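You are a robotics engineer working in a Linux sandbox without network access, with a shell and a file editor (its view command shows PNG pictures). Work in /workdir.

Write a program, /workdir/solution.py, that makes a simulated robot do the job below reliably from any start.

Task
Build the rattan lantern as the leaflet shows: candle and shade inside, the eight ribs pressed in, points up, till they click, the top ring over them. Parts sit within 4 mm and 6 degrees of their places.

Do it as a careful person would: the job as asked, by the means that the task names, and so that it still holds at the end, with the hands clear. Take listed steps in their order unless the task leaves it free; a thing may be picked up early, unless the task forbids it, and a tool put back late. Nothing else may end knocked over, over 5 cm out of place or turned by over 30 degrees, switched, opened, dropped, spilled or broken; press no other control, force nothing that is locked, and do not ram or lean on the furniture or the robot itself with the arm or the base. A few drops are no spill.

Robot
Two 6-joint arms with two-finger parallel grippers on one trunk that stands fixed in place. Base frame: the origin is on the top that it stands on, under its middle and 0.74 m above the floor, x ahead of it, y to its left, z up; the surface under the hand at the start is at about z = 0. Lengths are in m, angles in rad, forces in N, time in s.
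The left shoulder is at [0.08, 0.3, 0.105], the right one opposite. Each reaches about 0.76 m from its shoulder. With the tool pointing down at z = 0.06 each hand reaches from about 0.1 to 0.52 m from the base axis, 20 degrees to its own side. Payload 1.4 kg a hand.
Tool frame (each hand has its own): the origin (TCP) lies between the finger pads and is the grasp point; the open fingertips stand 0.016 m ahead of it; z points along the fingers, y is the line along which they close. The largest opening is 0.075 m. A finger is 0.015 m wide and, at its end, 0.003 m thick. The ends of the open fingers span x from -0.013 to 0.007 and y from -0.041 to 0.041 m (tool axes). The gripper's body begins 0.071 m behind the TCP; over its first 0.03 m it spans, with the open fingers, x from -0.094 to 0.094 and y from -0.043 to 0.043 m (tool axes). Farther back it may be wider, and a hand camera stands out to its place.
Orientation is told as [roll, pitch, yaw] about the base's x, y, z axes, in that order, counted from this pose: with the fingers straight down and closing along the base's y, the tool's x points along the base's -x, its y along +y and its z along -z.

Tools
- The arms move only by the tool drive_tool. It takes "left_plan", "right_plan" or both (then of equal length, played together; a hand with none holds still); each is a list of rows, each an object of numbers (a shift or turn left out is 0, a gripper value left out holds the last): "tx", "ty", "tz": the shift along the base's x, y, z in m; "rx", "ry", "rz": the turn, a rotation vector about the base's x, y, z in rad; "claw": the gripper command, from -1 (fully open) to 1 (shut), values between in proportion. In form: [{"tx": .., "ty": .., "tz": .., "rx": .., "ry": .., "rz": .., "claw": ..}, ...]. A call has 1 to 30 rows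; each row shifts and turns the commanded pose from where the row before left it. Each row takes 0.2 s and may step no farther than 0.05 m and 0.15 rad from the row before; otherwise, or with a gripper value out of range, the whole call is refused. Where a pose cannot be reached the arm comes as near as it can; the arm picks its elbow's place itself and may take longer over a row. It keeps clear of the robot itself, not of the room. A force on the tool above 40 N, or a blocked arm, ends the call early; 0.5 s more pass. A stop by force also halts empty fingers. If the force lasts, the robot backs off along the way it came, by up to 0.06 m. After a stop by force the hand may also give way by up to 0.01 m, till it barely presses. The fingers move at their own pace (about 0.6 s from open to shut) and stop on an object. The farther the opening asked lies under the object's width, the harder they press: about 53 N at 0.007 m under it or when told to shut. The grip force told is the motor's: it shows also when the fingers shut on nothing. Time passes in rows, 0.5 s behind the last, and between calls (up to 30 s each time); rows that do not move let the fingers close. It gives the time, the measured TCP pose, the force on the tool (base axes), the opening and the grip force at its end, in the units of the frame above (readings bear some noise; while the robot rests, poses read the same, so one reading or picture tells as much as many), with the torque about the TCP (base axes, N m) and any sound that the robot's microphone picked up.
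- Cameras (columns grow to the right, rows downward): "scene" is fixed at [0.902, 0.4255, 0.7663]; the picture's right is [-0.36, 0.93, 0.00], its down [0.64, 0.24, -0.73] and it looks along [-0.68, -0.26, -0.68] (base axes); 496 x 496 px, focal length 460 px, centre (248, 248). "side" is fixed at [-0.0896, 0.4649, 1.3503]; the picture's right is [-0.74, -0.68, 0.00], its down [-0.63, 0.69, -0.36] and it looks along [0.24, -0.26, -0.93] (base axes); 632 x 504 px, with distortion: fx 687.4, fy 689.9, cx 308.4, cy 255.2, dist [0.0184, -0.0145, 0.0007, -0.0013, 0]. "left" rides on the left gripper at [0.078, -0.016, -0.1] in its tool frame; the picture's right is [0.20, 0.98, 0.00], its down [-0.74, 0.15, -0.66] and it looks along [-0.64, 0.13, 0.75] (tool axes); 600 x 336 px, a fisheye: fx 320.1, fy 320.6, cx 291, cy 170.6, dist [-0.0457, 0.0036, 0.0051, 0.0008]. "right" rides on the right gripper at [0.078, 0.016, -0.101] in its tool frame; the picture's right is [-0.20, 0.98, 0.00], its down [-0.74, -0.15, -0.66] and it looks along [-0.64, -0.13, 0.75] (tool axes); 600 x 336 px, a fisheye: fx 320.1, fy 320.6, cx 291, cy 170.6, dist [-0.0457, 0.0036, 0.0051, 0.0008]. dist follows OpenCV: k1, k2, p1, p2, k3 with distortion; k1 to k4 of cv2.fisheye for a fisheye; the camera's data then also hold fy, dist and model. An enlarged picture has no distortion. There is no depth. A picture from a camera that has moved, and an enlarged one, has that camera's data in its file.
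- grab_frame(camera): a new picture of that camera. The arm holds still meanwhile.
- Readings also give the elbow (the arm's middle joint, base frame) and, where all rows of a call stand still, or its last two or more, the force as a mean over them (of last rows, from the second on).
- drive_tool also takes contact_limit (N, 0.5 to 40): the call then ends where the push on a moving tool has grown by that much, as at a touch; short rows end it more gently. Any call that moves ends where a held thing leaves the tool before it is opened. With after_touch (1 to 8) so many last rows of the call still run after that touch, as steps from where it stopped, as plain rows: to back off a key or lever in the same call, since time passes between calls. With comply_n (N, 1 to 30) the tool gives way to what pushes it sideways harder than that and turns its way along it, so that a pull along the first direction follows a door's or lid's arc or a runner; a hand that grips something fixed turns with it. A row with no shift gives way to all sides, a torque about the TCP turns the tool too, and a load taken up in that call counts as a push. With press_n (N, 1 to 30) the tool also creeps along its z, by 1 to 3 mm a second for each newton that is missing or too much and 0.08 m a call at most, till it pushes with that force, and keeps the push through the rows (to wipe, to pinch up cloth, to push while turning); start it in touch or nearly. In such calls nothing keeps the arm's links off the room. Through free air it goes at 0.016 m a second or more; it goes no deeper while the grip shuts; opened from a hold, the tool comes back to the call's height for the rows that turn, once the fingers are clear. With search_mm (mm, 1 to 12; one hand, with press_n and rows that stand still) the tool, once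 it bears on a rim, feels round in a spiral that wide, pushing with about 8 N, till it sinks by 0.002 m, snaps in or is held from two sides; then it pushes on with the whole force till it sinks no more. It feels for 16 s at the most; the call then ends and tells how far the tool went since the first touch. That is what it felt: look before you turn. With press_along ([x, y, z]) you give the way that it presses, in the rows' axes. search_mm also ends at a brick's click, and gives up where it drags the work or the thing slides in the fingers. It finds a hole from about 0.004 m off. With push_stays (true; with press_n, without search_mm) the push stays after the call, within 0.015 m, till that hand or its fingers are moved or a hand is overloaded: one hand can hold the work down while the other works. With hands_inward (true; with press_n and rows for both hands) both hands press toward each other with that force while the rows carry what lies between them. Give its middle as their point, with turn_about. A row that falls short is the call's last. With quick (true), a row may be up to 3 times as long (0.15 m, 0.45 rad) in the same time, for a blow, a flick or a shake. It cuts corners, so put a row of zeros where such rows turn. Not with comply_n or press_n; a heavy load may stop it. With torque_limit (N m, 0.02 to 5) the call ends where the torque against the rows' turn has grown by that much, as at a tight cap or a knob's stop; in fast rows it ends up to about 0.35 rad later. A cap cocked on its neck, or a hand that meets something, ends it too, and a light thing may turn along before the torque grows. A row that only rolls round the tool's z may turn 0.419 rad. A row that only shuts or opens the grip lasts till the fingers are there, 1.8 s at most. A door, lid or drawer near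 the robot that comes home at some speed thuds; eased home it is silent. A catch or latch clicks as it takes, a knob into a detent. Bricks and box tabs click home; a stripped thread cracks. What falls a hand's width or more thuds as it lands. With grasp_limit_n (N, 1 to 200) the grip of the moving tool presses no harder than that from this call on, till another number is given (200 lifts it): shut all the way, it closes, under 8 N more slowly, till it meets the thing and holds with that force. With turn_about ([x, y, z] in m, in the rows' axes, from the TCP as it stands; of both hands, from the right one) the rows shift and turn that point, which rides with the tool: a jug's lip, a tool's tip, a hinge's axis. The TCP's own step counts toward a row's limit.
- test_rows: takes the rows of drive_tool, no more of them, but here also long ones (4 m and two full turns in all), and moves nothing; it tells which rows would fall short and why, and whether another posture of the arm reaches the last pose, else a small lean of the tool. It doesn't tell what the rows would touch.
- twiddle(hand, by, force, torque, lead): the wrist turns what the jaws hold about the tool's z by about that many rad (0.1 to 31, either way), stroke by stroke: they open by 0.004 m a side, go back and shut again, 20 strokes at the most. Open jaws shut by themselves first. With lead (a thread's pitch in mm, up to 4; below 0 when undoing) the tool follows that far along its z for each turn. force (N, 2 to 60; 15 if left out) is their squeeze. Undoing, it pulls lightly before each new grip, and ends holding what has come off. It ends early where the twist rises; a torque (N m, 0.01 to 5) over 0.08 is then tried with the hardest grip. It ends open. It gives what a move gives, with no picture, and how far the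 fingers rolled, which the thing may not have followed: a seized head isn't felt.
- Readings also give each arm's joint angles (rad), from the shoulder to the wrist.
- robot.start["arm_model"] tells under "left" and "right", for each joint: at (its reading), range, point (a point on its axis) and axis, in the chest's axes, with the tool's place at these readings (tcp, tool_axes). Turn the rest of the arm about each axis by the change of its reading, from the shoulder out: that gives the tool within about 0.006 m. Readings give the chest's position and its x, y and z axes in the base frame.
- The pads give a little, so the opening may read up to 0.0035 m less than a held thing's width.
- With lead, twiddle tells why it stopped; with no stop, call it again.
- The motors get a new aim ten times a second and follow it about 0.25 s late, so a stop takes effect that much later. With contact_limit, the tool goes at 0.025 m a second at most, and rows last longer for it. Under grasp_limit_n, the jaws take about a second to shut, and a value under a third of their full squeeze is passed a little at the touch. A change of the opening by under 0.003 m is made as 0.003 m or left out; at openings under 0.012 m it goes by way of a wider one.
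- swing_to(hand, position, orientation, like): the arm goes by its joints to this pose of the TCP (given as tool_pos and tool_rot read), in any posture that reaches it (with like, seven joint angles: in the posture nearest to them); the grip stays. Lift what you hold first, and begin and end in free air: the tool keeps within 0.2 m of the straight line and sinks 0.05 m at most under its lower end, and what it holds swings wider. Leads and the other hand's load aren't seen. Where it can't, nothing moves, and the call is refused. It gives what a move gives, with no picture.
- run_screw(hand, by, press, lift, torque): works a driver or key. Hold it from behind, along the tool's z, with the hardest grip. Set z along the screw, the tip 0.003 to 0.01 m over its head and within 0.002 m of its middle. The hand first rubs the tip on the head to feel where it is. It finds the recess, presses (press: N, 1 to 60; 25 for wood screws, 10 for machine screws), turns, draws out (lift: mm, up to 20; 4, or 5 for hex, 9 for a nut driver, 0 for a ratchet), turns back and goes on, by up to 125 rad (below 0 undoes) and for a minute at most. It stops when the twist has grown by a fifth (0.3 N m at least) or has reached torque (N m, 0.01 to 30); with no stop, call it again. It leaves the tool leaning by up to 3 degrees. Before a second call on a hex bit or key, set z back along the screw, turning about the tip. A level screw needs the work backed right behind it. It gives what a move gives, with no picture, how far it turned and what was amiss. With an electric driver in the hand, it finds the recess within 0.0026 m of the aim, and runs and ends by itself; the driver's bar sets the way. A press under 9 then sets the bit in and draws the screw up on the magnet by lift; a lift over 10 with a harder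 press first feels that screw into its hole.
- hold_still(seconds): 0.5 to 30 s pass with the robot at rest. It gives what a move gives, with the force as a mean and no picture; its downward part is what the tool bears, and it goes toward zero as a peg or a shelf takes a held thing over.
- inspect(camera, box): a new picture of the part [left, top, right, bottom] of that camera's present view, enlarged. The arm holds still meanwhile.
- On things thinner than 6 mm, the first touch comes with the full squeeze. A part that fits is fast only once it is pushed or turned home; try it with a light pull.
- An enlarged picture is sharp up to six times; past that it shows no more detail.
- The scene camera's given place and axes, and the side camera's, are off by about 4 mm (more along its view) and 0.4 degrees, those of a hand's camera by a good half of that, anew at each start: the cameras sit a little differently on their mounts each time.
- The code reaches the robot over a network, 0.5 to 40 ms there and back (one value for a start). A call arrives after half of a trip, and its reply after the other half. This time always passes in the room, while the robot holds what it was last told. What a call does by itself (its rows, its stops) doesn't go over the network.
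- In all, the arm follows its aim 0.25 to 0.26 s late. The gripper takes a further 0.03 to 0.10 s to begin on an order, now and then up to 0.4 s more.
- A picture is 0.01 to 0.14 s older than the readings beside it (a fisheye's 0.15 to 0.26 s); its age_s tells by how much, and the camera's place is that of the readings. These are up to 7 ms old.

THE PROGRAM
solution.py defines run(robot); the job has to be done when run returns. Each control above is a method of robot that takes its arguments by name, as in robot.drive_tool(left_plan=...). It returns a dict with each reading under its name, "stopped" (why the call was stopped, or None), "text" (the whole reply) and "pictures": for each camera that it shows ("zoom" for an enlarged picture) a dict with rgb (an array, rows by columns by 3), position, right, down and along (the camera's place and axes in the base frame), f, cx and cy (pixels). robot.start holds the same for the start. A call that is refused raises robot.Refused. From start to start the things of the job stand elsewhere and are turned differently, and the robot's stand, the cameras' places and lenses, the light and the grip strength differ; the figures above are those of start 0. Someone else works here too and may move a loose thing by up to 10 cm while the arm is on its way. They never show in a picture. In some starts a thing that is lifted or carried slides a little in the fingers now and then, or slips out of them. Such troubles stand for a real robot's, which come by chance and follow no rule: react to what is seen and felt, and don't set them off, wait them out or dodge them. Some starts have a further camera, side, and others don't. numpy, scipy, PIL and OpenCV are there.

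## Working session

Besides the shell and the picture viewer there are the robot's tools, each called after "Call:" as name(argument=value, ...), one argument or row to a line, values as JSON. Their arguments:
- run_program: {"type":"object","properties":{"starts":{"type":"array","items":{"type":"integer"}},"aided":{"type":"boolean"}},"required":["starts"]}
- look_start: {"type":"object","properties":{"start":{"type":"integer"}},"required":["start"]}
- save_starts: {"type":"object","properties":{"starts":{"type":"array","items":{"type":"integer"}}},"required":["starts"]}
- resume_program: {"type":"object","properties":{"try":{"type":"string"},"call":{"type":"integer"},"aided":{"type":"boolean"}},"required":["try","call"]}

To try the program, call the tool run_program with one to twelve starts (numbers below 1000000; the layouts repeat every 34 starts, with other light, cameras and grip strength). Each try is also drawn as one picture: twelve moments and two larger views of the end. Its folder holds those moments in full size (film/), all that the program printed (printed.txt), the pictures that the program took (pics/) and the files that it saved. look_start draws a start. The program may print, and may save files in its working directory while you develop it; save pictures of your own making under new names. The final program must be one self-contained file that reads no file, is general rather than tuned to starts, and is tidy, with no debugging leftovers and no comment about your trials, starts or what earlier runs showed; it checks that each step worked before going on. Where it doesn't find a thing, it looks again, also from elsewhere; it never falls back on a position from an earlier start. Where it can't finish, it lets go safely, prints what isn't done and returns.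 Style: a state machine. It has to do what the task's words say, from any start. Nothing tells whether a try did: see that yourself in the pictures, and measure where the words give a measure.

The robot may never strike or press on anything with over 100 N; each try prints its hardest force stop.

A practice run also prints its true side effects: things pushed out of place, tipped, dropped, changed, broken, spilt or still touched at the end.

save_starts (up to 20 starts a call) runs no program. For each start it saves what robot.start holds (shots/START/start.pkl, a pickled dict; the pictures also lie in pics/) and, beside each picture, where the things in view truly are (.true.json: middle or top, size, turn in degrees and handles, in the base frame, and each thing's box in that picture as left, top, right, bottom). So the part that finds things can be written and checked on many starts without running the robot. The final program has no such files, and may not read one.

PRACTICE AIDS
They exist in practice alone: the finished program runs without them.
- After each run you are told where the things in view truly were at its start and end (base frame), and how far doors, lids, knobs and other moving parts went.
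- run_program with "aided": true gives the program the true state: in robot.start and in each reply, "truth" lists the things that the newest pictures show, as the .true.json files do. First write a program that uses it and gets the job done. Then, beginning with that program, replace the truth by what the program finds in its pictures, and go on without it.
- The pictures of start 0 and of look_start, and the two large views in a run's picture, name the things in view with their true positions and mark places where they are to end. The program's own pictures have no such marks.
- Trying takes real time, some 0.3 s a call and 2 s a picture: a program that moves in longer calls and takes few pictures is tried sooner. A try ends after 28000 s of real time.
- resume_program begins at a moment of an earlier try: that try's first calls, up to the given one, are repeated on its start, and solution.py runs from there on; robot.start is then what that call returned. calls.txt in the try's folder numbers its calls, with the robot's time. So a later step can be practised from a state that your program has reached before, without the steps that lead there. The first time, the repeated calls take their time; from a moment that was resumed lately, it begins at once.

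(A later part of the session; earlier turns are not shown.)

```bash
cd /workdir && cat src/a_geom.py src/b_view.py src/b2_parts.py
```

```text
import cv2
import numpy as np

UP = np.array([0.0, 0.0, 1.0])
TOOL_DOWN = np.diag([-1.0, 1.0, -1.0])
rad = np.radians
norm = np.linalg.norm


# ---------------------------------------------------------------- geometry

def turn(v):
    """Rotation matrix of a rotation vector."""
    return cv2.Rodrigues(np.asarray(v, float))[0]


def turn_of(R):
    """Rotation vector of a rotation matrix."""
    v = np.array([R[2, 1] - R[1, 2], R[0, 2] - R[2, 0], R[1, 0] - R[0, 1]]) / 2
    s, c = norm(v), (np.trace(R) - 1) / 2
    if c < -0.99:
        return cv2.Rodrigues(R)[0].ravel()
    return v if s < 1e-9 else v * np.arctan2(s, c) / s


def from_rpy(rpy):
    return turn([0, 0, rpy[2]]) @ turn([0, rpy[1], 0]) @ turn([rpy[0], 0, 0]) @ TOOL_DOWN


def squared_up(M):
    U, _, V = np.linalg.svd(np.asarray(M, float))
    return U @ V


def unit(v):
    return v / (norm(v, axis=-1, keepdims=True) + 1e-12)


def skew(v):
    return np.array([[0, -v[2], v[1]], [v[2], 0, -v[0]], [-v[1], v[0], 0]])


def heading(a):
    a = np.asarray(a, float)
    return np.stack([np.cos(a), np.sin(a), 0 * a], -1)


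def bearing(v):
    return np.arctan2(v[1], v[0])


def wrap(a, period=2 * np.pi):
    return (a + period / 2) % period - period / 2


def swing(a, b):
    """The least rotation that takes direction a to direction b."""
    axis = np.cross(a, b)
    return turn(unit(axis) * np.arctan2(norm(axis), np.dot(a, b)))


def angle_between(a, b):
    return np.arctan2(norm(np.cross(a, b)), np.dot(a, b))


class Pose:
    """A place p with axes R (columns)."""

    def __init__(self, p, R=None):
        self.p = np.array(p, float)
        self.R = np.eye(3) if R is None else R

    def __matmul__(self, other):
        return Pose(self.p + self.R @ other.p, self.R @ other.R)

    @property
    def inverse(self):
        return Pose(-self.R.T @ self.p, self.R.T)

    @property
    def z(self):
        return self.R[:, 2]

    @property
    def tilt(self):
        return angle_between(self.z, UP)

    def at(self, local):
        return self.p + np.asarray(local, float) @ self.R.T

    def local(self, points):
        return (np.asarray(points, float) - self.p) @ self.R

    def shifted(self, d):
        return Pose(self.p + d, self.R)

    def nudged(self, x):
        return Pose(self.p + x[:3], turn(x[3:6]) @ self.R)

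    def gap(self, other):
        """The shift and turn that take this pose to the other."""
        return np.r_[other.p - self.p, turn_of(other.R @ self.R.T)]


def tool_axes(azimuth, lean, roll=0.0, sideways=0.0):
    """Fingers down, rolled, then leaned so that they point forward along the azimuth."""
    return (turn([0, 0, azimuth]) @ turn([0, -lean, 0]) @ turn([sideways, 0, 0])
            @ turn([0, 0, roll]) @ TOOL_DOWN)


# ---------------------------------------------------------------- pictures

LIGHT, RED, WARM, WHITE = range(4)
CHANNELS = np.array([[0.5, 0.5, 0], [2.5, -2.5, 0], [1.2, 0.3, -1.5], [0, 0, 1]], np.float32)


def camera_pose(picture):
    axes = np.transpose([picture["right"], picture["down"], picture["along"]])
    return Pose(picture["position"], squared_up(axes))


def sample(image, uv):
    """The image's values at an array of places."""
    flat = np.asarray(uv, np.float32).reshape(-1, 2)
    count = len(flat)
    flat = np.resize(flat, (count // 1024 + 1, 1024, 2))
    values = cv2.remap(image, flat, None, cv2.INTER_LINEAR, borderMode=cv2.BORDER_REPLICATE)
    return values.reshape(-1, *image.shape[2:])[:count].reshape(uv.shape[:-1] + image.shape[2:])


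class Lens:
    def __init__(self, picture):
        self.size = np.array(picture["rgb"].shape[1::-1])
        self.f = np.array([picture["f"], picture.get("fy", picture["f"])])
        self.centre = np.array([picture["cx"], picture["cy"]]) - 0.5
        self.dist, self.model = picture.get("dist"), picture.get("model")

    def project(self, local):
        xy, z, k = local[..., :2], local[..., 2:], self.dist
        if self.model == "fisheye":
            r = norm(xy, axis=-1, keepdims=True) + 1e-12
            t = np.minimum(np.arctan2(r, z), 1.4)
            xy = xy / r * t * np.polyval([k[3], k[2], k[1], k[0], 1], t * t)
        else:
            xy = xy / np.maximum(z, 1e-3)
            if k is not None:
                r2 = np.minimum((xy ** 2).sum(-1, keepdims=True), 1.5)
                slant = np.array([k[3], k[2]])
                xy = (xy * (np.polyval([k[4], k[1], k[0], 1], r2) + 2 * (xy @ slant)[..., None])
                      + r2 * slant)
        return xy * self.f + self.centre

    def inside(self, uv, margin=2):
        return ((uv >= margin) & (uv <= self.size - 1 - margin)).all(-1)


class View:
    """A picture with the best guess of its camera's pose and that guess's covariance."""

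    def __init__(self, name, picture, pose, doubt, angles=None):
        self.name, self.pose, self.doubt, self.angles = name, pose, doubt, angles
        self.rgb, self.lens = picture["rgb"], Lens(picture)
        self.log = np.log(cv2.GaussianBlur(self.rgb.astype(np.float32), (0, 0), 0.6) + 8)
        self.slope_maps = {}

    def project(self, points, pose=None):
        return self.lens.project((pose or self.pose).local(points))

    def pixels_per_metre(self, point):
        across = unit(np.cross(point - self.pose.p, self.pose.R[:, 1]))
        return norm(self.project(point + 1e-3 * across) - self.project(point)) * 1e3

    def slopes(self, channel, blur):
        """A channel's gradient, scaled so that a step of height h reads h."""
        blur = 2 ** (round(2 * np.log2(max(blur, 1.0))) / 2)
        if (channel, blur) not in self.slope_maps:
            smooth = cv2.GaussianBlur(self.log @ CHANNELS[channel], (0, 0), blur)
            gain = 2.5 * np.hypot(blur, 1.0)
            self.slope_maps[channel, blur] = np.dstack(np.gradient(smooth)[::-1]) * np.float32(gain)
        return self.slope_maps[channel, blur]


# ---------------------------------------------------------------- fitting outlines

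class Edge:
    """Points of an outline, across which a channel rises (sign 1) or falls (-1) outward."""

    def __init__(self, points, along, outward, channel, sign, slack=0.0003):
        self.points, self.channel, self.sign, self.slack = points, channel, sign, slack
        self.along = np.broadcast_to(along, points.shape)
        self.outward = np.broadcast_to(outward, points.shape)

    def only(self, keep):
        return Edge(self.points[keep], self.along[keep], self.outward[keep],
                    self.channel, self.sign, self.slack)


def circle(pose, radius, height, count, *look, centre=(0, 0)):
    out = heading(np.arange(count) * 2 * np.pi / count)
    points = pose.at(radius * out + [centre[0], centre[1], height])
    return Edge(points, np.cross(UP, out) @ pose.R.T, out @ pose.R.T, *look)


def arc(pose, radius, height, count, eye, near, *look):
    """The part of a circle that faces the eye (near) or lies behind the cylinder."""
    edge = circle(pose, radius, height, count, *look)
    facing = (edge.outward * unit(eye - edge.points)).sum(1)
    return edge.only(facing > 0.1 if near else facing < -0.1)


def flanks(pose, radius, low, high, count, eye, *look):
    """The two straight sides of a cylinder as the eye sees them."""
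    local = pose.local(eye)
    spread = np.arccos(min(radius / norm(local[:2]), 0.99))
    heights = np.linspace(low, high, count)[:, None] * UP
    return [Edge(pose.at(radius * out + heights), pose.z, pose.R @ out, *look)
            for out in heading(bearing(local) + np.array([-spread, spread]))]


def behind_cylinder(points, eye, pose, radius, low, high):
    """Which points does this cylinder hide from the eye?"""
    start = pose.local(points)
    ray = pose.local(eye) - start
    a = (ray[..., :2] ** 2).sum(-1) + 1e-12
    b = (ray[..., :2] * start[..., :2]).sum(-1)
    reach = b * b - a * ((start[..., :2] ** 2).sum(-1) - radius ** 2)
    root = np.sqrt(np.maximum(reach, 0))
    enter, leave = np.maximum((-b - root) / a, 0), np.minimum((-b + root) / a, 1)
    ends = start[..., 2] + ray[..., 2] * np.array([enter, leave])
    return (reach > 0) & (leave > enter) & (ends.min(0) < high) & (ends.max(0) > low)


def root_of(covariance):
    values, vectors = np.linalg.eigh(covariance)
    return vectors * np.sqrt(np.maximum(values, 0))


def spread_of(xy=0.0, z=0.0, tilt=0.0, spin=0.0):
    return np.diag([xy, xy, z, tilt, tilt, spin]) ** 2


def lever_of(points, centre):
    """How points move with a shift and a turn about the centre."""
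    turning = np.cross(np.eye(3)[:, None], points - centre).transpose(1, 2, 0)
    return np.concatenate([np.broadcast_to(np.eye(3), turning.shape), turning], 2)


class Trace:
    """An edge as it should appear in one view, linear in the unknowns of a fit."""

    def __init__(self, index, view, edge, eye, motion):
        self.index, self.view, self.edge = index, view, edge
        self.uv = view.project(edge.points, eye)
        moved = view.project(edge.points + 1e-5 * np.eye(3)[:, None], eye)
        gain = ((moved - self.uv) / 1e-5).transpose(1, 2, 0)
        along = unit(np.einsum("nij,nj->ni", gain, edge.along))
        normal = along[:, ::-1] * [1, -1]
        side = np.einsum("ni,nij,nj->n", normal, gain, edge.outward)
        self.normal = normal * (edge.sign * np.sign(side))[:, None]
        self.scale = norm(np.einsum("ni,nij->nj", normal, gain), axis=1).mean()
        self.J = gain @ motion

    def contrast(self, uv, blur):
        slopes = sample(self.view.slopes(self.edge.channel, blur), uv)
        return (slopes * self.normal).sum(-1) * self.view.lens.inside(uv)

    def scores(self, steps, blur):
        shifts = (steps @ self.J.reshape(-1, steps.shape[1]).T).reshape(len(steps), -1, 2)
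        contrast = self.contrast(self.uv + shifts, blur * self.scale)
        return np.maximum(np.tanh(contrast / 0.2), -0.3).sum(1)

    def offsets(self, width):
        """Per point, how far off (in metres) the best edge lies, and its contrast."""
        pixels = max(width * self.scale, 2.5)
        s = np.linspace(-pixels, pixels, 21)
        profile = self.contrast(self.uv + s[:, None, None] * self.normal, pixels / 4)
        k = np.clip((profile * (1 - 0.4 * (s / pixels) ** 2)[:, None]).argmax(0), 1, 19)
        before, peak, after = (profile[k + d, np.arange(len(k))] for d in (-1, 0, 1))
        fine = (before - after) / np.minimum(2 * (before - 2 * peak + after), -1e-9)
        offset = (s[k] + np.clip(fine, -2, 2) * (s[1] - s[0])) / self.scale
        return offset, np.where(np.abs(fine) < 2, peak, 0)


class Fit:
    """Finds a shape's pose in some views, while the cameras may shift within their doubt.

    shape(pose, eye) lists the edges that an eye at that place sees, and hidden(points, eye)
    tells which of their points lie behind other things.
    """

    def __init__(self, views, shape, pose, doubt, hidden=None, grain=0.003):
        self.views, self.shape, self.hidden, self.guess = views, shape, hidden, pose
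        self.roots = [root_of(doubt)] + [root_of(view.doubt) for view in views]
        self.u = np.zeros(6 * len(self.roots))
        self.search(grain)
        for width in (0.7, 0.4, 0.25, 0.2):
            self.refine(width * grain)
        self.pose = self.poses()[0]

    def poses(self):
        guesses = [self.guess] + [view.pose for view in self.views]
        return [guess.nudged(root @ u)
                for guess, root, u in zip(guesses, self.roots, self.u.reshape(-1, 6))]

    def traces(self):
        pose, *eyes = self.poses()
        found = []
        for k, (view, eye) in enumerate(zip(self.views, eyes)):
            for edge in self.shape(pose, eye.p):
                keep = view.lens.inside(view.project(edge.points, eye))
                if self.hidden is not None:
                    keep &= ~self.hidden(edge.points, eye.p)
                if keep.sum() < 3:
                    continue
                edge = edge.only(keep)
                motion = np.zeros((len(edge.points), 3, len(self.u)))
                motion[..., :6] = lever_of(edge.points, pose.p) @ self.roots[0]
                motion[..., 6 * k + 6:6 * k + 12] = -lever_of(edge.points, eye.p) @ self.roots[k + 1]
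                found.append(Trace(k, view, edge, eye, motion))
        return found

    def search(self, grain):
        """Draw many poses, keep those that the edges favour, and narrow down on them."""
        random = np.random.default_rng(0)
        cloud = random.standard_normal((3000, len(self.u))) * 1.2
        for blur, kept in ((1.0, 60), (0.7, 30), (0.5, 15), (0.35, 8), (0.25, 1)):
            traces = self.traces()
            if not traces:
                return
            count = sum(len(trace.uv) for trace in traces)
            steps = cloud - self.u
            merit = sum(trace.scores(steps, blur * grain) for trace in traces) / count
            best = cloud[np.argsort(0.002 * (cloud ** 2).sum(1) - merit)[:kept]]
            self.u = best[0]
            across = np.vstack([np.einsum("ni,nij->nj", t.normal, t.J) / t.scale for t in traces])
            stiffness = across.T @ across / count / (0.35 * blur * grain) ** 2
            jitter = root_of(np.linalg.inv(stiffness + 4 * np.eye(len(self.u))))
            noise = random.standard_normal((900, len(self.u))) @ jitter.T
            cloud = np.vstack([best, best[np.arange(900) % kept] + noise])

    def refine(self, width):
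        traces, size = self.traces(), len(self.u)
        self.H, self.b = np.zeros((size, size)), np.zeros(size)
        self.seen, self.expected = np.zeros(len(self.views)), np.zeros(len(self.views))
        if traces:
            rows, offsets, weights, widths, owner = [], [], [], [], []
            for t in traces:
                offset, contrast = t.offsets(width)
                slack = np.hypot(t.edge.slack, 0.5 / t.scale)
                rows.append(np.einsum("ni,nij->nj", t.normal, t.J) / t.scale)
                offsets.append(offset)
                clear = np.clip(contrast / 0.05 - 1, 0, 1)
                weights.append([clear, clear * min(1, 8 / len(offset)) / slack ** 2])
                widths.append(np.full(len(offset), max(width / 2, slack)))
                owner.append(np.full(len(offset), t.index))
            rows, offsets, widths, owner = map(np.concatenate, (rows, offsets, widths, owner))
            clear, weights = np.concatenate(weights, axis=1)
            step = np.zeros(size)
            for _ in range(4):
                misfit = (offsets - rows @ step) / widths
                w = weights / (1 + misfit ** 2) ** 2
                self.H, pull = (rows.T * w) @ rows, (rows.T * w) @ offsets
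                step = np.linalg.solve(self.H + np.eye(size), pull - self.u)
            self.b = pull + self.H @ self.u
            self.u = self.u + step
            self.seen = np.bincount(owner, clear * (np.abs(misfit) < 1.5), len(self.views))
            self.expected = np.bincount(owner, minlength=len(self.views))
        posterior = np.linalg.inv(self.H + np.eye(size))
        self.doubt = self.roots[0] @ posterior[:6, :6] @ self.roots[0].T
        self.support = self.seen.sum() / max(self.expected.sum(), 1)

    def sighting(self):
        """What the only view alone says of its camera: a pose and its information."""
        H, back = self.H[6:, 6:], np.linalg.inv(self.roots[1])
        u = np.linalg.solve(H + 1e-3 * np.eye(6), self.b[6:])
        return self.views[0].pose.nudged(self.roots[1] @ u), back.T @ H @ back


# ---------------------------------------------------------------- the kit's parts
# Each part's pose is the middle of its underside, with z along its axis.

BOARD = 0.009
BASE_RADIUS, BASE_HEIGHT = 0.074, 0.023
COLLAR_INNER, COLLAR_OUTER, COLLAR_HEIGHT = 0.0237, 0.0386, 0.0054
HOLE_CIRCLE, BASE_HOLE, RING_HOLE = 0.057, 0.0064, 0.0068
HOLES = HOLE_CIRCLE * heading(np.arange(8) * np.pi / 4)
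RING_RADIUS, RING_INNER, RING_HEIGHT = 0.0735, 0.036, 0.016
SHADE_RADIUS, SHADE_HEIGHT = 0.046, 0.105
CANDLE_RADIUS, CANDLE_HEIGHT, FLAME_TOP = 0.023, 0.058, 0.075
RIB_RADIUS, RIB_LENGTH = 0.006, 0.149


def base_shape(pose, eye):
    top, rim = BASE_HEIGHT, BASE_HEIGHT + COLLAR_HEIGHT
    edges = [circle(pose, BASE_HOLE, top, 16, LIGHT, 1, 0.0002, centre=hole) for hole in HOLES]
    return edges + [arc(pose, COLLAR_OUTER, rim, 48, eye, False, RED, -1, 0.0006),
                    arc(pose, COLLAR_INNER, rim, 32, eye, True, RED, 1, 0.0006),
                    arc(pose, BASE_RADIUS, top, 64, eye, False, WARM, -1, 0.001)]
```

```bash
cd /workdir && cat src/c_arm.py src/d_rig.py dev/x_common.py dev/e3.py dev/lib.py dev/show.py build.sh
```

```text
# ---------------------------------------------------------------- arm model

class Chain:
    """One arm's kinematics: as the motors read it, and as the pictures show it to be.

    The errors are, per joint, a small shift and turn of its axis, a zero offset, a gain
    and a sag under gravity, and last the shift and turn of the camera on its mount.
    """

    MASSES = (1.3, 1.0, 0.4, 0.9)
    SPREAD = np.r_[[0.008] * 3, [0.007] * 3, ([0.0015] * 3 + [0.005] * 3) * 5,
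                   [0.02, 0.02, 0.02, 0.04, 0.04, 0.04], [0.008] * 6,
                   [0.0, 0.002, 0.002, 0.005, 0.005, 0.005], [0.002] * 3, [0.005] * 3]
    PLAY = np.array([0.0004] * 3 + [0.0015] * 3)

    def __init__(self, start, side):
        model, chest = start["arm_model"][side], np.array(start["chest position"])
        self.used = [i for i, (low, high) in enumerate(model["range"]) if high > low]
        self.rest = np.array(model["at"])[self.used]
        self.limits = np.array(model["range"])[self.used]
        self.points = np.array(model["point"])[self.used] + chest
        self.axes = unit(np.array(model["axis"])[self.used])
        self.tool = Pose(model["tcp"] + chest, squared_up(np.transpose(model["tool_axes"])))
        self.given_mount = self.tool.inverse @ camera_pose(start["pictures"][side])
        self.errors = np.zeros(len(self.SPREAD))
        self.doubt = np.diag(self.SPREAD ** 2)
        self.sightings = []

    def walk(self, q, shifts=None):
        """Tool pose, joint points and joint axes at these angles."""
        R, t = np.eye(3), np.zeros(3)
        points, axes = np.empty((6, 3)), np.empty((6, 3))
        for i in range(6):
            point = self.points[i]
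            if shifts is not None:
                bent = R @ turn(shifts[i, 3:])
                t, R = t + R @ (point + shifts[i, :3]) - bent @ point, bent
            points[i], axes[i] = R @ point + t, R @ self.axes[i]
            R = R @ turn(self.axes[i] * (q[i] - self.rest[i]))
            t = points[i] - R @ point
        return Pose(t, R) @ self.tool, points, axes

    def read(self, q):
        return self.walk(q)[0]

    def gravity(self, q):
        tool, P, A = self.walk(q)
        middles = np.array([(P[1] + P[2]) / 2, (P[2] + P[3]) / 2, P[4], tool.p - 0.12 * tool.z])
        weights = 9.81 * np.array(self.MASSES) * (np.arange(6)[:, None] <= [1, 2, 3, 5])
        lever = ((middles[None] - P[:, None]) * weights[..., None]).sum(1)
        return A[:, 1] * lever[:, 0] - A[:, 0] * lever[:, 1]

    def bent(self, q):
        e = self.errors
        return self.walk(q + e[36:42] + e[42:48] * (q - self.rest) + e[48:54] * self.gravity(q),
                         e[:36].reshape(6, 6))

    def hand(self, q):
        return self.bent(q)[0]

    @property
    def mount(self):
        return self.given_mount.nudged(self.errors[54:])

    def camera(self, q):
        """The camera's pose, and how its shift and turn depend on the errors."""
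        hand, P, A = self.bent(q)
        eye = hand @ self.mount
        J = np.zeros((6, len(self.errors)))
        for i in range(6):
            link = self.link_axes(q, i)
            J[:3, 6 * i:6 * i + 3] = J[3:, 6 * i + 3:6 * i + 6] = link
            J[:3, 6 * i + 3:6 * i + 6] = -skew(eye.p - P[i]) @ link
        J[:, 36:42] = np.vstack([np.cross(A, eye.p - P).T, A.T])
        J[:, 42:48] = J[:, 36:42] * (q - self.rest)
        J[:, 48:54] = J[:, 36:42] * self.gravity(q)
        J[:3, 54:57] = J[3:, 57:60] = hand.R
        return eye, J

    def link_axes(self, q, joint):
        R = np.eye(3)
        for i in range(joint):
            R = R @ turn(self.axes[i] * (q[i] - self.rest[i]))
        return R

    def camera_doubt(self, q):
        eye, J = self.camera(q)
        return eye, J @ self.doubt @ J.T + np.diag(self.PLAY ** 2)

    def learn(self, q, eye, firmness):
        """Take in that at angles q the camera was seen at this pose, with this information."""
        play = np.diag(self.PLAY ** 2)
        self.sightings.append((q, eye, firmness @ np.linalg.inv(np.eye(6) + play @ firmness)))
        s = self.SPREAD
        for _ in range(2):
            H, b = np.eye(len(s)), np.zeros(len(s))
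            for angles, seen, weight in self.sightings:
                expected, J = self.camera(angles)
                H += (J * s).T @ weight @ (J * s)
                b += (J * s).T @ weight @ (expected.gap(seen) + J @ self.errors)
            inverse = np.linalg.inv(H)
            self.errors = s * (inverse @ b)
        self.doubt = inverse * np.outer(s, s)

    def seed(self, goal):
        wrist = goal.p - 0.167 * goal.z - self.points[0]
        rest = self.points[3] - self.points[0]
        q = np.array([0, 0.3, 1.3, 1.0, np.pi / 2, 0])
        q[0] = self.rest[0] + wrap(bearing(wrist) - bearing(rest)) * self.axes[0, 2]
        return q

    def solve(self, goal, q=None, true=True, margin=0.0):
        """Angles that bring the hand to the goal, or None."""
        q = self.seed(goal) if q is None else np.array(q)
        scale = np.array([1, 1, 1, 0.25, 0.25, 0.25])
        low, high = self.limits[:, 0] + margin, self.limits[:, 1] - margin
        for _ in range(25):
            hand, P, A = self.bent(q) if true else self.walk(q)
            miss = hand.gap(goal) * scale
            if np.abs(miss).max() < 1e-5:
                return q
            J = np.vstack([np.cross(A, hand.p - P).T, A.T]) * scale[:, None]
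            step = np.linalg.solve(J.T @ J + 2e-5 * np.eye(6), J.T @ miss)
            moved = np.clip(q + step * min(1, 0.6 / np.abs(step).max()), low, high)
            if np.abs(moved - q).max() < 1e-5:
                break
            q = moved
        return None


# ---------------------------------------------------------------- driving and looking

OPEN_WIDTH = 0.075
ROW_KEYS = ("tx", "ty", "tz", "rx", "ry", "rz")


class Trouble(Exception):
    """A step did not go as planned; the text tells what was seen or felt."""


class Arm:
    def __init__(self, rig, side):
        self.rig, self.side = rig, side
        self.chain = Chain(rig.robot.start, side)
        self.foot = self.chain.points[0] * [1, 1, 0]
        self.note(rig.robot.start)
        self.aim = self.reading

    def note(self, reply):
        side = self.side
        self.reading = Pose(reply[side + "_tool_pos"], from_rpy(reply[side + "_tool_rot"]))
        self.width, self.force = reply[side + "_grip_width"], np.array(reply[side + "_force"])
        q = np.array(reply[side + "_joint angles"])[self.chain.used]
        exact = self.chain.solve(self.reading, q, true=False, margin=-0.05)
        self.q = q if exact is None else exact

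    @property
    def hand(self):
        return self.chain.hand(self.q)

    def azimuth(self, point):
        return bearing(point - self.foot)

    def send(self, aims, opening=None, **options):
        """Command these read poses, one a row; the reply of the last call."""
        rows = []
        for aim in aims:
            rows.append(dict(zip(ROW_KEYS, map(float, self.aim.gap(aim)))))
            self.aim = aim
        if opening is not None:
            rows[0]["claw"] = float(np.clip(1 - 2 * opening / OPEN_WIDTH, -1, 1))
        for first in range(0, len(rows), 30):
            plan = {self.side + "_plan": rows[first:first + 30]}
            reply = self.rig.note(self.rig.robot.drive_tool(**plan, **options))
            if reply["stopped"] or "out of reach" in reply["text"]:
                self.aim = self.reading
                break
        return reply

    def line_to(self, goal, start=None, step=0.025):
        """Angles along the straight way to the goal, or None."""
        q = self.q if start is None else start
        here = self.chain.hand(q)
        gap = here.gap(goal)
        count = int(max(norm(gap[:3]) / step, norm(gap[3:]) / 0.11)) + 1
        way = []
        for k in range(1, count + 1):
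            q = self.chain.solve(here.nudged(gap * k / count), q)
            if q is None:
                return None
            way.append(q)
        return way

    def sweep_to(self, q, start=None):
        """Angles along the way by the joints, in steps that a row may take."""
        start = self.q if start is None else start
        poses = [self.chain.read(start + (q - start) * t) for t in np.linspace(0, 1, 9)]
        gaps = np.array([a.gap(b) for a, b in zip(poses, poses[1:])])
        count = int(8 * max(norm(gaps[:, :3], axis=1).max() / 0.04,
                            norm(gaps[:, 3:], axis=1).max() / 0.125)) + 1
        return [start + (q - start) * k / count for k in range(1, count + 1)]

    def follow(self, way, opening=None, **options):
        if way is None:
            raise Trouble(f"the {self.side} arm cannot reach a pose")
        return self.send([self.chain.read(q) for q in way], opening, **options)

    def move(self, goal, step=0.025, opening=None, **options):
        return self.follow(self.line_to(goal, step=step), opening, **options)

    def grip(self, opening, **options):
        return self.send([self.aim], opening, **options)


class Rig:
    """The robot with its two arms and its cameras."""

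    def __init__(self, robot):
        self.robot = robot
        self.arms = {side: Arm(self, side) for side in ("left", "right")}
        pictures = robot.start["pictures"]
        self.lenses = {name: Lens(picture) for name, picture in pictures.items()}
        self.fixed = {name: (camera_pose(picture), spread_of(0.005, 0.005, 0.007, 0.007))
                      for name, picture in pictures.items() if name not in self.arms}

    def note(self, reply):
        for arm in self.arms.values():
            arm.note(reply)
        return reply

    def eye(self, name):
        if name in self.fixed:
            return self.fixed[name]
        arm = self.arms[name]
        return arm.chain.camera_doubt(arm.q)

    def view(self, name, picture):
        angles = self.arms[name].q if name in self.arms else None
        return View(name, picture, *self.eye(name), angles)

    def frame(self, name):
        return self.view(name, self.robot.grab_frame(camera=name)["pictures"][name])

    def zoom(self, name, points, margin=0.01):
        """An enlarged view of the space round these points; None if that is out of sight."""
        eye, lens = self.eye(name)[0], self.lenses[name]
        cloud = np.reshape(points, (-1, 1, 3)) + margin * np.vstack([np.eye(3), -np.eye(3)])
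        local = eye.local(cloud.reshape(-1, 3))
        uv = lens.project(local[local[:, 2] > 0.02])
        if lens.inside(uv).sum() < 0.25 * len(local):
            return None
        low, high = np.maximum(uv.min(0), 0), np.minimum(uv.max(0), lens.size)
        side = np.minimum(max((high - low).max(), lens.size.max() / 6), lens.size)
        low = np.clip((low + high - side) / 2, 0, lens.size - side)
        box = [int(v) for v in (*low, *(low + side))]
        return self.view(name, self.robot.inspect(camera=name, box=box)["pictures"]["zoom"])

    def learn(self, fit):
        """Better a camera's pose from a fit of its one view to something that is known."""
        view = fit.views[0]
        eye, firmness = fit.sighting()
        if view.name in self.arms:
            self.arms[view.name].chain.learn(view.angles, eye, firmness)
        else:
            pose, doubt = self.fixed[view.name]
            doubt = np.linalg.inv(np.linalg.inv(doubt) + firmness)
            self.fixed[view.name] = pose.nudged(doubt @ firmness @ pose.gap(eye)), doubt


import pickle
def save(v,name):
    if v is not None: cv2.imwrite(name+'.png',v.rgb[...,::-1])
def say(tag,r,s='right'):
    extra={k:v for k,v in r.items() if k not in('pictures','truth','text') and not k.startswith(('left_','right_','chest')) and 'joints allow' not in k and v is not None}
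    print(tag,r[s+'_tool_pos'],r[s+'_tool_rot'],'F',r[s+'_force'],'w',r[s+'_grip_width'],r[s+'_grip_force'],extra)
def look_pose(arm,target,az_cam,elev,dist,px=(300,85)):
    """hand poses with the camera looking at target"""
    best=None
    eye=target+dist*(np.cos(elev)*heading(az_cam)+np.sin(elev)*UP)
    d=unit(target-eye); lens=arm.rig.lenses[arm.side]
    a=(np.array(px)-lens.centre)/lens.f; t=norm(a); ray=np.r_[np.sin(t)*a/t,np.cos(t)]
    for spin in np.arange(0,6.28,.26):
        R=turn(d*spin)@swing(ray,d)
        hand=Pose(eye,R)@arm.chain.mount.inverse
        q=arm.chain.solve(hand,margin=.05)
        if q is not None and hand.p[2]>.19 and hand.p[0]<.44:
            c=abs(q[5])*.3+abs(q[4]-1.57)
            if best is None or c<best[0]: best=(c,q)
def raise_arms(rig):
    for a in rig.arms.values():
        h=a.hand; az=a.azimuth(h.p)
        a.move(Pose(h.p+[0,0,.025],turn(-np.cross(UP,heading(az))*rad(6))@h.R))
        a.move(Pose(h.p*[1,1,0]+[0,0,.24],turn(-np.cross(UP,heading(az))*rad(28))@h.R))
def calibrate(rig,side,B,specs):
    a=rig.arms[side]; home=a.q
    for az,el,d in specs:
        q=look_pose(a,B.p+[0,0,.023],a.azimuth(B.p)+np.pi+rad(az),rad(el),d)
        if q is None: print('no pose',az,el,d); continue
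        a.follow(a.sweep_to(q)+[q])
        v=rig.zoom(side,B.at(HOLES+[0,0,.023]),.045 if not a.chain.sightings else .02)
        F=Fit([v],base_shape,B,np.zeros((6,6))); print(side,az,el,d,round(F.support,2),round(norm(F.u),1))
        if F.support>.5: rig.learn(F)
    a.follow(a.sweep_to(home))
def run(robot):
    rig=Rig(robot); B=Pose([.32,.15,BOARD]); a=rig.arms['right']
    raise_arms(rig)
    for n in rig.fixed:
        F=Fit([rig.zoom(n,B.at(HOLES+[0,0,.023]),.03)],base_shape,B,np.zeros((6,6))); print(n,F.support); rig.learn(F)
    calibrate(rig,'right',B,[(0,50,.3),(30,60,.3),(-30,60,.3),(0,40,.3)])
    top=np.array([.285,-.205,.140]); R=tool_axes(a.azimuth(top),rad(45))
    g=Pose(top,R)
    q=a.chain.solve(g.shifted([0,0,.1]-.05*g.z)); a.follow(a.sweep_to(q))
    say('pre',a.move(g.shifted(-.05*g.z),opening=.03))
    save(rig.frame('right'),'p0')
    say('at',a.move(g,step=.01)); print(a.hand.p)
    save(rig.frame('right'),'p1')
    say('grip',a.grip(0))
    save(rig.zoom('side',[top],.04),'p2')
    say('lift',a.move(g.shifted([0,0,.04]),step=.01)); say('lift',a.move(g.shifted([0,0,.17])))
    save(rig.frame('right'),'p3')
    save(rig.zoom('side',[a.hand.p-[0,0,.115]],.02),'p4')
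    hole=B.at(HOLES[5])+[0,0,.023]; H=Pose(hole+[0,0,.131+.004],tool_axes(a.azimuth(hole),rad(45)))
    say('over',a.move(H.shifted([0,0,.14])))
    say('hover',a.move(H)); print(a.hand.gap(H))
    save(rig.zoom('scene',[hole],.02),'p5'); save(rig.zoom('side',[hole],.02),'p6'); save(rig.zoom('scene',[hole,hole+[0,0,.15]],.02),'p7')
    pickle.dump((a.chain.errors,rig.fixed),open('cal.pkl','wb')) if 0 else None
    print('ERR',list(map(float,np.round(a.chain.errors,5))))
    r=a.move(H.shifted([0,0,-.012]),step=.003,contact_limit=6); say('touch',r); print(a.hand.p-H.p)
    save(rig.zoom('scene',[hole],.02),'p8')
    r=a.send([a.aim]*5,press_n=20,search_mm=4,press_along=[0,0,-1]); say('search',r); print(a.hand.p-H.p); print(r['text'])
    save(rig.zoom('scene',[hole],.02),'p9')
    say('open',a.grip(.03))
    say('back',a.move(a.hand.shifted(-.05*a.hand.z)))
import glob,pickle,json,sys,time,os
for _f in sorted(glob.glob('/workdir/src/*.py')): exec(compile(open(_f).read(),_f,'exec'))
np.set_printoptions(precision=2,suppress=True,linewidth=200)
def draw(fit,k=0,size=400):
    v=fit.views[k]; im=v.rgb.copy()
    for t in fit.traces():
        if t.index==k:
            for u in t.uv: cv2.circle(im,tuple(int(a) for a in np.round(u*8)),10,(0,255,255),-1,cv2.LINE_AA,3)
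    im=cv2.resize(im,(size,int(size*im.shape[0]/im.shape[1])),interpolation=cv2.INTER_AREA)
    cv2.putText(im,f'{v.name} {fit.seen[k]:.0f}/{fit.expected[k]}',(3,14),0,.5,(255,255,0),1)
    return im
def sheet(ims,n=4,name='/workdir/v/a.png'):
    h=max(i.shape[0] for i in ims); w=max(i.shape[1] for i in ims)
    ims=[np.pad(i,((0,h-i.shape[0]),(0,w-i.shape[1]),(0,0))) for i in ims]
    while len(ims)%n: ims.append(np.zeros_like(ims[0]))
    cv2.imwrite(name,np.vstack([np.hstack(ims[i:i+n]) for i in range(0,len(ims),n)])[...,::-1])
import sys,glob,cv2,numpy as np
R=sorted(glob.glob('/workdir/runs/*'))[-1] if sys.argv[1]=='last' else sys.argv[1]
n=int(sys.argv[2]); sz=int(sys.argv[3]); ims=[]
for pat in sys.argv[4:]:
  for f in sorted(glob.glob(f'{R}/{pat}.png')):
    im=cv2.imread(f); k=sz/max(im.shape[:2]); im=cv2.resize(im,None,fx=k,fy=k,interpolation=cv2.INTER_AREA)
    cv2.putText(im,f.split('/')[-1][:-4],(3,14),0,.5,(0,255,255),1); ims.append(im)
h=max(i.shape[0] for i in ims)
ims=[np.pad(i,((0,h-i.shape[0]),(0,sz-i.shape[1]),(0,0))) for i in ims]
while len(ims)%n: ims.append(np.zeros_like(ims[0]))
cv2.imwrite('/workdir/v/a.png',np.vstack([np.hstack(ims[i:i+n]) for i in range(0,len(ims),n)]))
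#!/bin/bash
# usage: build.sh [extra files appended]
cd /workdir; cat src/*.py "$@" > solution.py
```

View /workdir/start0/pics/000_scene.png

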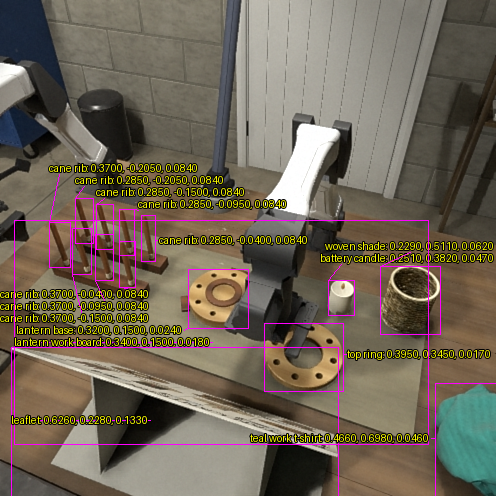

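View /workdir/start0/pics/000_side.png

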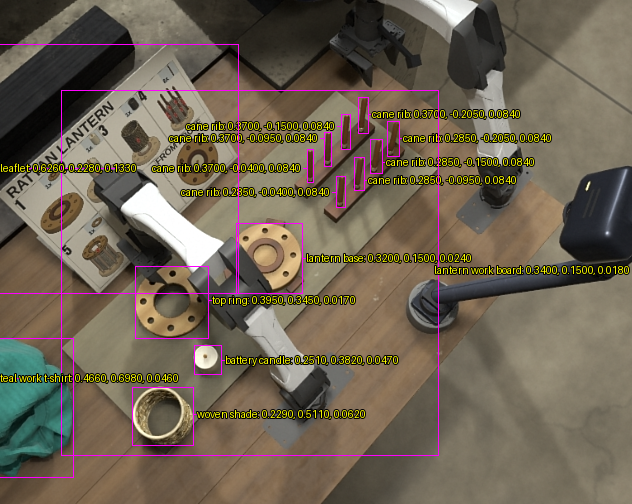

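```bash
cd /workdir && ls runs/007_start17 runs/007_start17/film runs/007_start17/pics && cat runs/007_start17/calls.txt | cut -c1-200 && cat runs/007_start17/printed.txt | cut -c1-400 && cat shots/17/pics/000_scene.true.json | python3 -c "import json,sys; d=json.load(sys.stdin); print(json.dumps(d)[:3000])"
```

```text
runs/007_start17:
calls.txt
film
film.png
p0.png
p1.png
p2.png
p3.png
p4.png
p5.png
p6.png
p7.png
p8.png
p9.png
pics
printed.txt
solution.py

runs/007_start17/film:
00_0s.png
01_10s.png
02_10s.png
03_15s.png
04_21s.png
05_21s.png
06_28s.png
07_28s.png
08_33s.png
09_51s.png
10_51s.png
11_53s.png

runs/007_start17/pics:
000_left.json
000_left.png
000_right.json
000_right.png
000_scene.json
000_scene.png
000_side.json
000_side.png
005_zoom.json
005_zoom.png
006_zoom.json
006_zoom.png
009_zoom.json
009_zoom.png
012_zoom.json
012_zoom.png
017_right.json
017_right.png
019_right.json
019_right.png
021_zoom.json
021_zoom.png
025_right.json
025_right.png
026_zoom.json
026_zoom.png
030_zoom.json
030_zoom.png
031_zoom.json
031_zoom.png
032_zoom.json
032_zoom.png
034_zoom.json
034_zoom.png
037_zoom.json
037_zoom.png
1 0.8 s drive_tool
2 2.1 s drive_tool
3 2.9 s drive_tool
4 4.3 s drive_tool
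5 4.3 s inspect
6 4.6 s inspect
7 9.8 s drive_tool
8 9.8 s inspect
9 15.1 s drive_tool
10 15.2 s inspect
11 18.5 s drive_tool
12 20.1 s drive_tool
13 21.4 s drive_tool
14 21.4 s grab_frame
15 23.2 s drive_tool
16 23.2 s grab_frame
17 24.2 s drive_tool
18 24.2 s inspect
19 25.8 s drive_tool
20 27.6 s drive_tool
21 27.6 s grab_frame
22 27.6 s inspect
23 30.8 s drive_tool
24 32.7 s drive_tool
25 32.7 s inspect
26 32.8 s inspect
27 32.8 s inspect
28 34.2 s drive_tool
29 34.2 s inspect
30 51.2 s drive_tool
31 51.2 s inspect
32 52.2 s drive_tool
33 53.3 s drive_tool
scene 0.9025641025641026
side 0.6469960469796876
no pose 0 50 0.3
right 30 60 0.3 0.92 0.7
right -30 60 0.3 0.91 1.1
no pose 0 40 0.3
pre [0.2556, -0.2208, 0.1789] [0.005, -0.798, 0.412] F [0.5, -1.4, 0.8] w 0.0302 0.0 {'t': 21.4}
at [0.2886, -0.2056, 0.1435] [0.0, -0.8, 0.416] F [0.8, -0.4, 0.3] w 0.0302 0.0 {'t': 23.2}
[ 0.2842732  -0.20483864  0.13926452]
grip [0.2883, -0.2054, 0.1426] [0.0, -0.795, 0.417] F [-0.8, -1.1, 0.1] w 0.0105 52.7 {'t': 24.2}
lift [0.2902, -0.206, 0.1828] [-0.002, -0.801, 0.414] F [-0.5, 0.4, -1.3] w 0.0105 52.9 {'t': 25.8}
lift [0.2883, -0.2051, 0.3131] [-0.001, -0.799, 0.419] F [-1.0, -0.8, -1.4] w 0.0105 53.4 {'t': 27.6}
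over [0.2821, 0.107, 0.3087] [0.004, -0.796, 1.087] F [-1.5, -1.8, -2.2] w 0.0105 52.5 {'t': 30.8}
hover [0.283, 0.1094, 0.1693] [0.003, -0.791, 1.087] F [1.5, 1.7, 0.7] w 0.0105 52.9 {'t': 32.7}
[0.0005144  0.00060612 0.00018944 0.00374998 0.00017433 0.00258892]
ERR [-0.002, 0.00152, -0.00012, -0.00112, -0.00181, 0.00024, 0.0, 0.00018, -0.0, -0.00043, -4e-05, 8e-05, -9e-05, 0.00018, 6e-05, -1e-05, 0.00028, -0.00025, 6e-05, 0.00018, -8e-05, 6e-05, 4e-05, -0.00066, -2e-05, 0.00018, 2e-05, -0.00018, 3e-05, -0.00077, -2e-05, 0.00031, 1e-05, -0.0003, 9e-05, -0.00013, 0.00193, -0.00053, 0.00453, 0.00242, 0.01112, 0.0083, 0.00014, -0.00122, 0.00217, -0.00101, -0
touch [0.2858, 0.1166, 0.1671] [0.004, -0.836, 1.089] F [0.0, 1.1, 5.1] w 0.0105 53.4 {'t': 34.2}
[ 0.00227332  0.00656446 -0.00253626]
search [0.2814, 0.1215, 0.1639] [-0.017, -0.93, 1.105] F [-0.2, -1.2, 9.3] w 0.0105 53.4 {'t': 51.2, 'the right tool went since the first touch': [-0.0026, 0.0036, -0.0008]}
[-0.00211243  0.01133211 -0.00619086]
t: 51.2
left_tool_pos: [0.3948, 0.2989, 0.2399]
left_tool_rot: [-0.009, -0.48, 0.007]
left_force: [0.4, -0.6, 0.1]
left_mean force: [0.15, 0.03, 0.05]
left_torque: [0.01, -0.02, -0.03]
left_grip_width: 0.0751
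left_grip_force: 0.1
left_joint angles: [0.0, 0.051, 0.0, 1.332, 1.279, 1.564, 0.005]
left_elbow: [0.0932, 0.2999, 0.369]
right_tool_pos: [0.2814, 0.1215, 0.1639]
right_tool_rot: [-0.017, -0.93, 1.105]
right_force: [-0.2, -1.2, 9.3]
right_mean force: [0.45, 0.81, 8.08]
right_torque: [-0.16, -0.04, 0.02]
right_grip_width: 0.0105
right_grip_force: 53.4
right_joint angles: [1.091, 0.147, 0.0, 1.756, 0.307, 1.576, -0.009]
right_elbow: [0.087, -0.248, 0.3659]
right joints allow a turn about the tool's z of: [2.094, -2.094]
the right tool went since the first touch: [-0.0026, 0.0036, -0.0008]
chest position: [-0.0, 0.0001, 0.1049]
chest axes: [[1.0, 0.0, 0.0001], [0.0, 1.0, 0.0], [-0.0001, 0.0, 1.0]]
open [0.2703, 0.103, 0.1395] [-0.009, -0.811, 1.096] F [-0.1, 0.7, 0.3] w 0.0297 0.0 {'t': 52.2}
back [0.2369, 0.0639, 0.1551] [-0.01, -0.813, 1.101] F [0.8, 0.4, 0.4] w 0.0297 0.0 {'t': 53.3}
{"time_s": 0.0, "things": [{"name": "battery candle", "centre": [0.196, 0.197, 0.047], "size": [0.046, 0.046, 0.075], "yaw": -23.0, "tilt": 0, "foot_top_z": [0.009, 0.084], "box": [161, 276, 188, 315]}, {"name": "woven shade", "centre": [0.267, 0.508, 0.062], "size": [0.092, 0.092, 0.105], "yaw": -45.0, "tilt": 0, "foot_top_z": [0.009, 0.114], "box": [53, 175, 66, 225]}, {"name": "top ring", "centre": [0.402, 0.314, 0.017], "size": [0.147, 0.147, 0.016], "yaw": 92.0, "tilt": 0, "foot_top_z": [0.009, 0.025], "box": [160, 191, 229, 243]}, {"name": "cane rib", "centre": [0.285, -0.04, 0.084], "size": [0.012, 0.012, 0.149], "yaw": -90.0, "tilt": 0, "foot_top_z": [0.009, 0.158], "box": [307, 277, 320, 326]}, {"name": "cane rib", "centre": [0.285, -0.095, 0.084], "size": [0.012, 0.012, 0.149], "yaw": -90.0, "tilt": 0, "foot_top_z": [0.009, 0.158], "box": [334, 292, 350, 341]}, {"name": "cane rib",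 "centre": [0.285, -0.15, 0.084], "size": [0.012, 0.012, 0.149], "yaw": -90.0, "tilt": 0, "foot_top_z": [0.009, 0.158], "box": [363, 307, 382, 357]}, {"name": "cane rib", "centre": [0.285, -0.205, 0.084], "size": [0.012, 0.012, 0.149], "yaw": -90.0, "tilt": 0, "foot_top_z": [0.009, 0.158], "box": [393, 324, 415, 373]}, {"name": "cane rib", "centre": [0.37, -0.04, 0.084], "size": [0.012, 0.012, 0.149], "yaw": -90.0, "tilt": 0, "foot_top_z": [0.009, 0.158], "box": [330, 246, 344, 295]}, {"name": "cane rib", "centre": [0.37, -0.095, 0.084], "size": [0.012, 0.012, 0.149], "yaw": -90.0, "tilt": 0, "foot_top_z": [0.009, 0.158], "box": [356, 259, 373, 309]}, {"name": "cane rib", "centre": [0.37, -0.15, 0.084], "size": [0.012, 0.012, 0.149], "yaw": -90.0, "tilt": 0, "foot_top_z": [0.009, 0.158], "box": [384, 273, 404, 323]}, {"name": "cane rib", "centre": [0.37, -0.205, 0.084], "size": [0.012, 0.012, 0.149], "yaw": -90.0, "tilt": 0, "foot_top_z": [0.009, 0.158], "box": [413, 288, 436, 337]}, {"name": "lantern base", "centre": [0.32, 0.15, 0.024], "size": [0.148, 0.148, 0.029], "yaw": -90.0, "tilt": 0, "foot_top_z": [0.009, 0.038], "box": [196, 240, 272, 304]}, {"name": "lantern work board", "centre": [0.34, 0.15, 0.018], "size": [0.82, 0.3, 0.035], "yaw": -90.0, "tilt": 0, "foot_top_z": [0.0, 0.035], "box": [43, 159, 460, 441]}, {"name": "leaflet", "centre": [0.607, 0.096, 0.133], "size": [0.42, 0.193, 0.265], "yaw": -93.0, "tilt": 0, "foot_top_z": [0.0, 0.265], "box": [228, 59, 459, 275]}, {"name": "teal work t-shirt", "centre": [0.466, 0.698, 0.046], "corners": [[0.568, 0.794, 0.015], [0.371, 0.779, 0.005], [0.349, 0.653, 0.01], [0.552, 0.612, 0.068]], "top_z": 0.141, "own_corners": [[0.509, 0.797, 0.002], [0.49, 0.765, 0.002], [0.426, 0.795, 0.031], [0.44, 0.794, 0.004]], "lies_open":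 0.12, "neck": [0.445, 0.64, 0.079], "box": [59, 108, 135, 149]}]}
```

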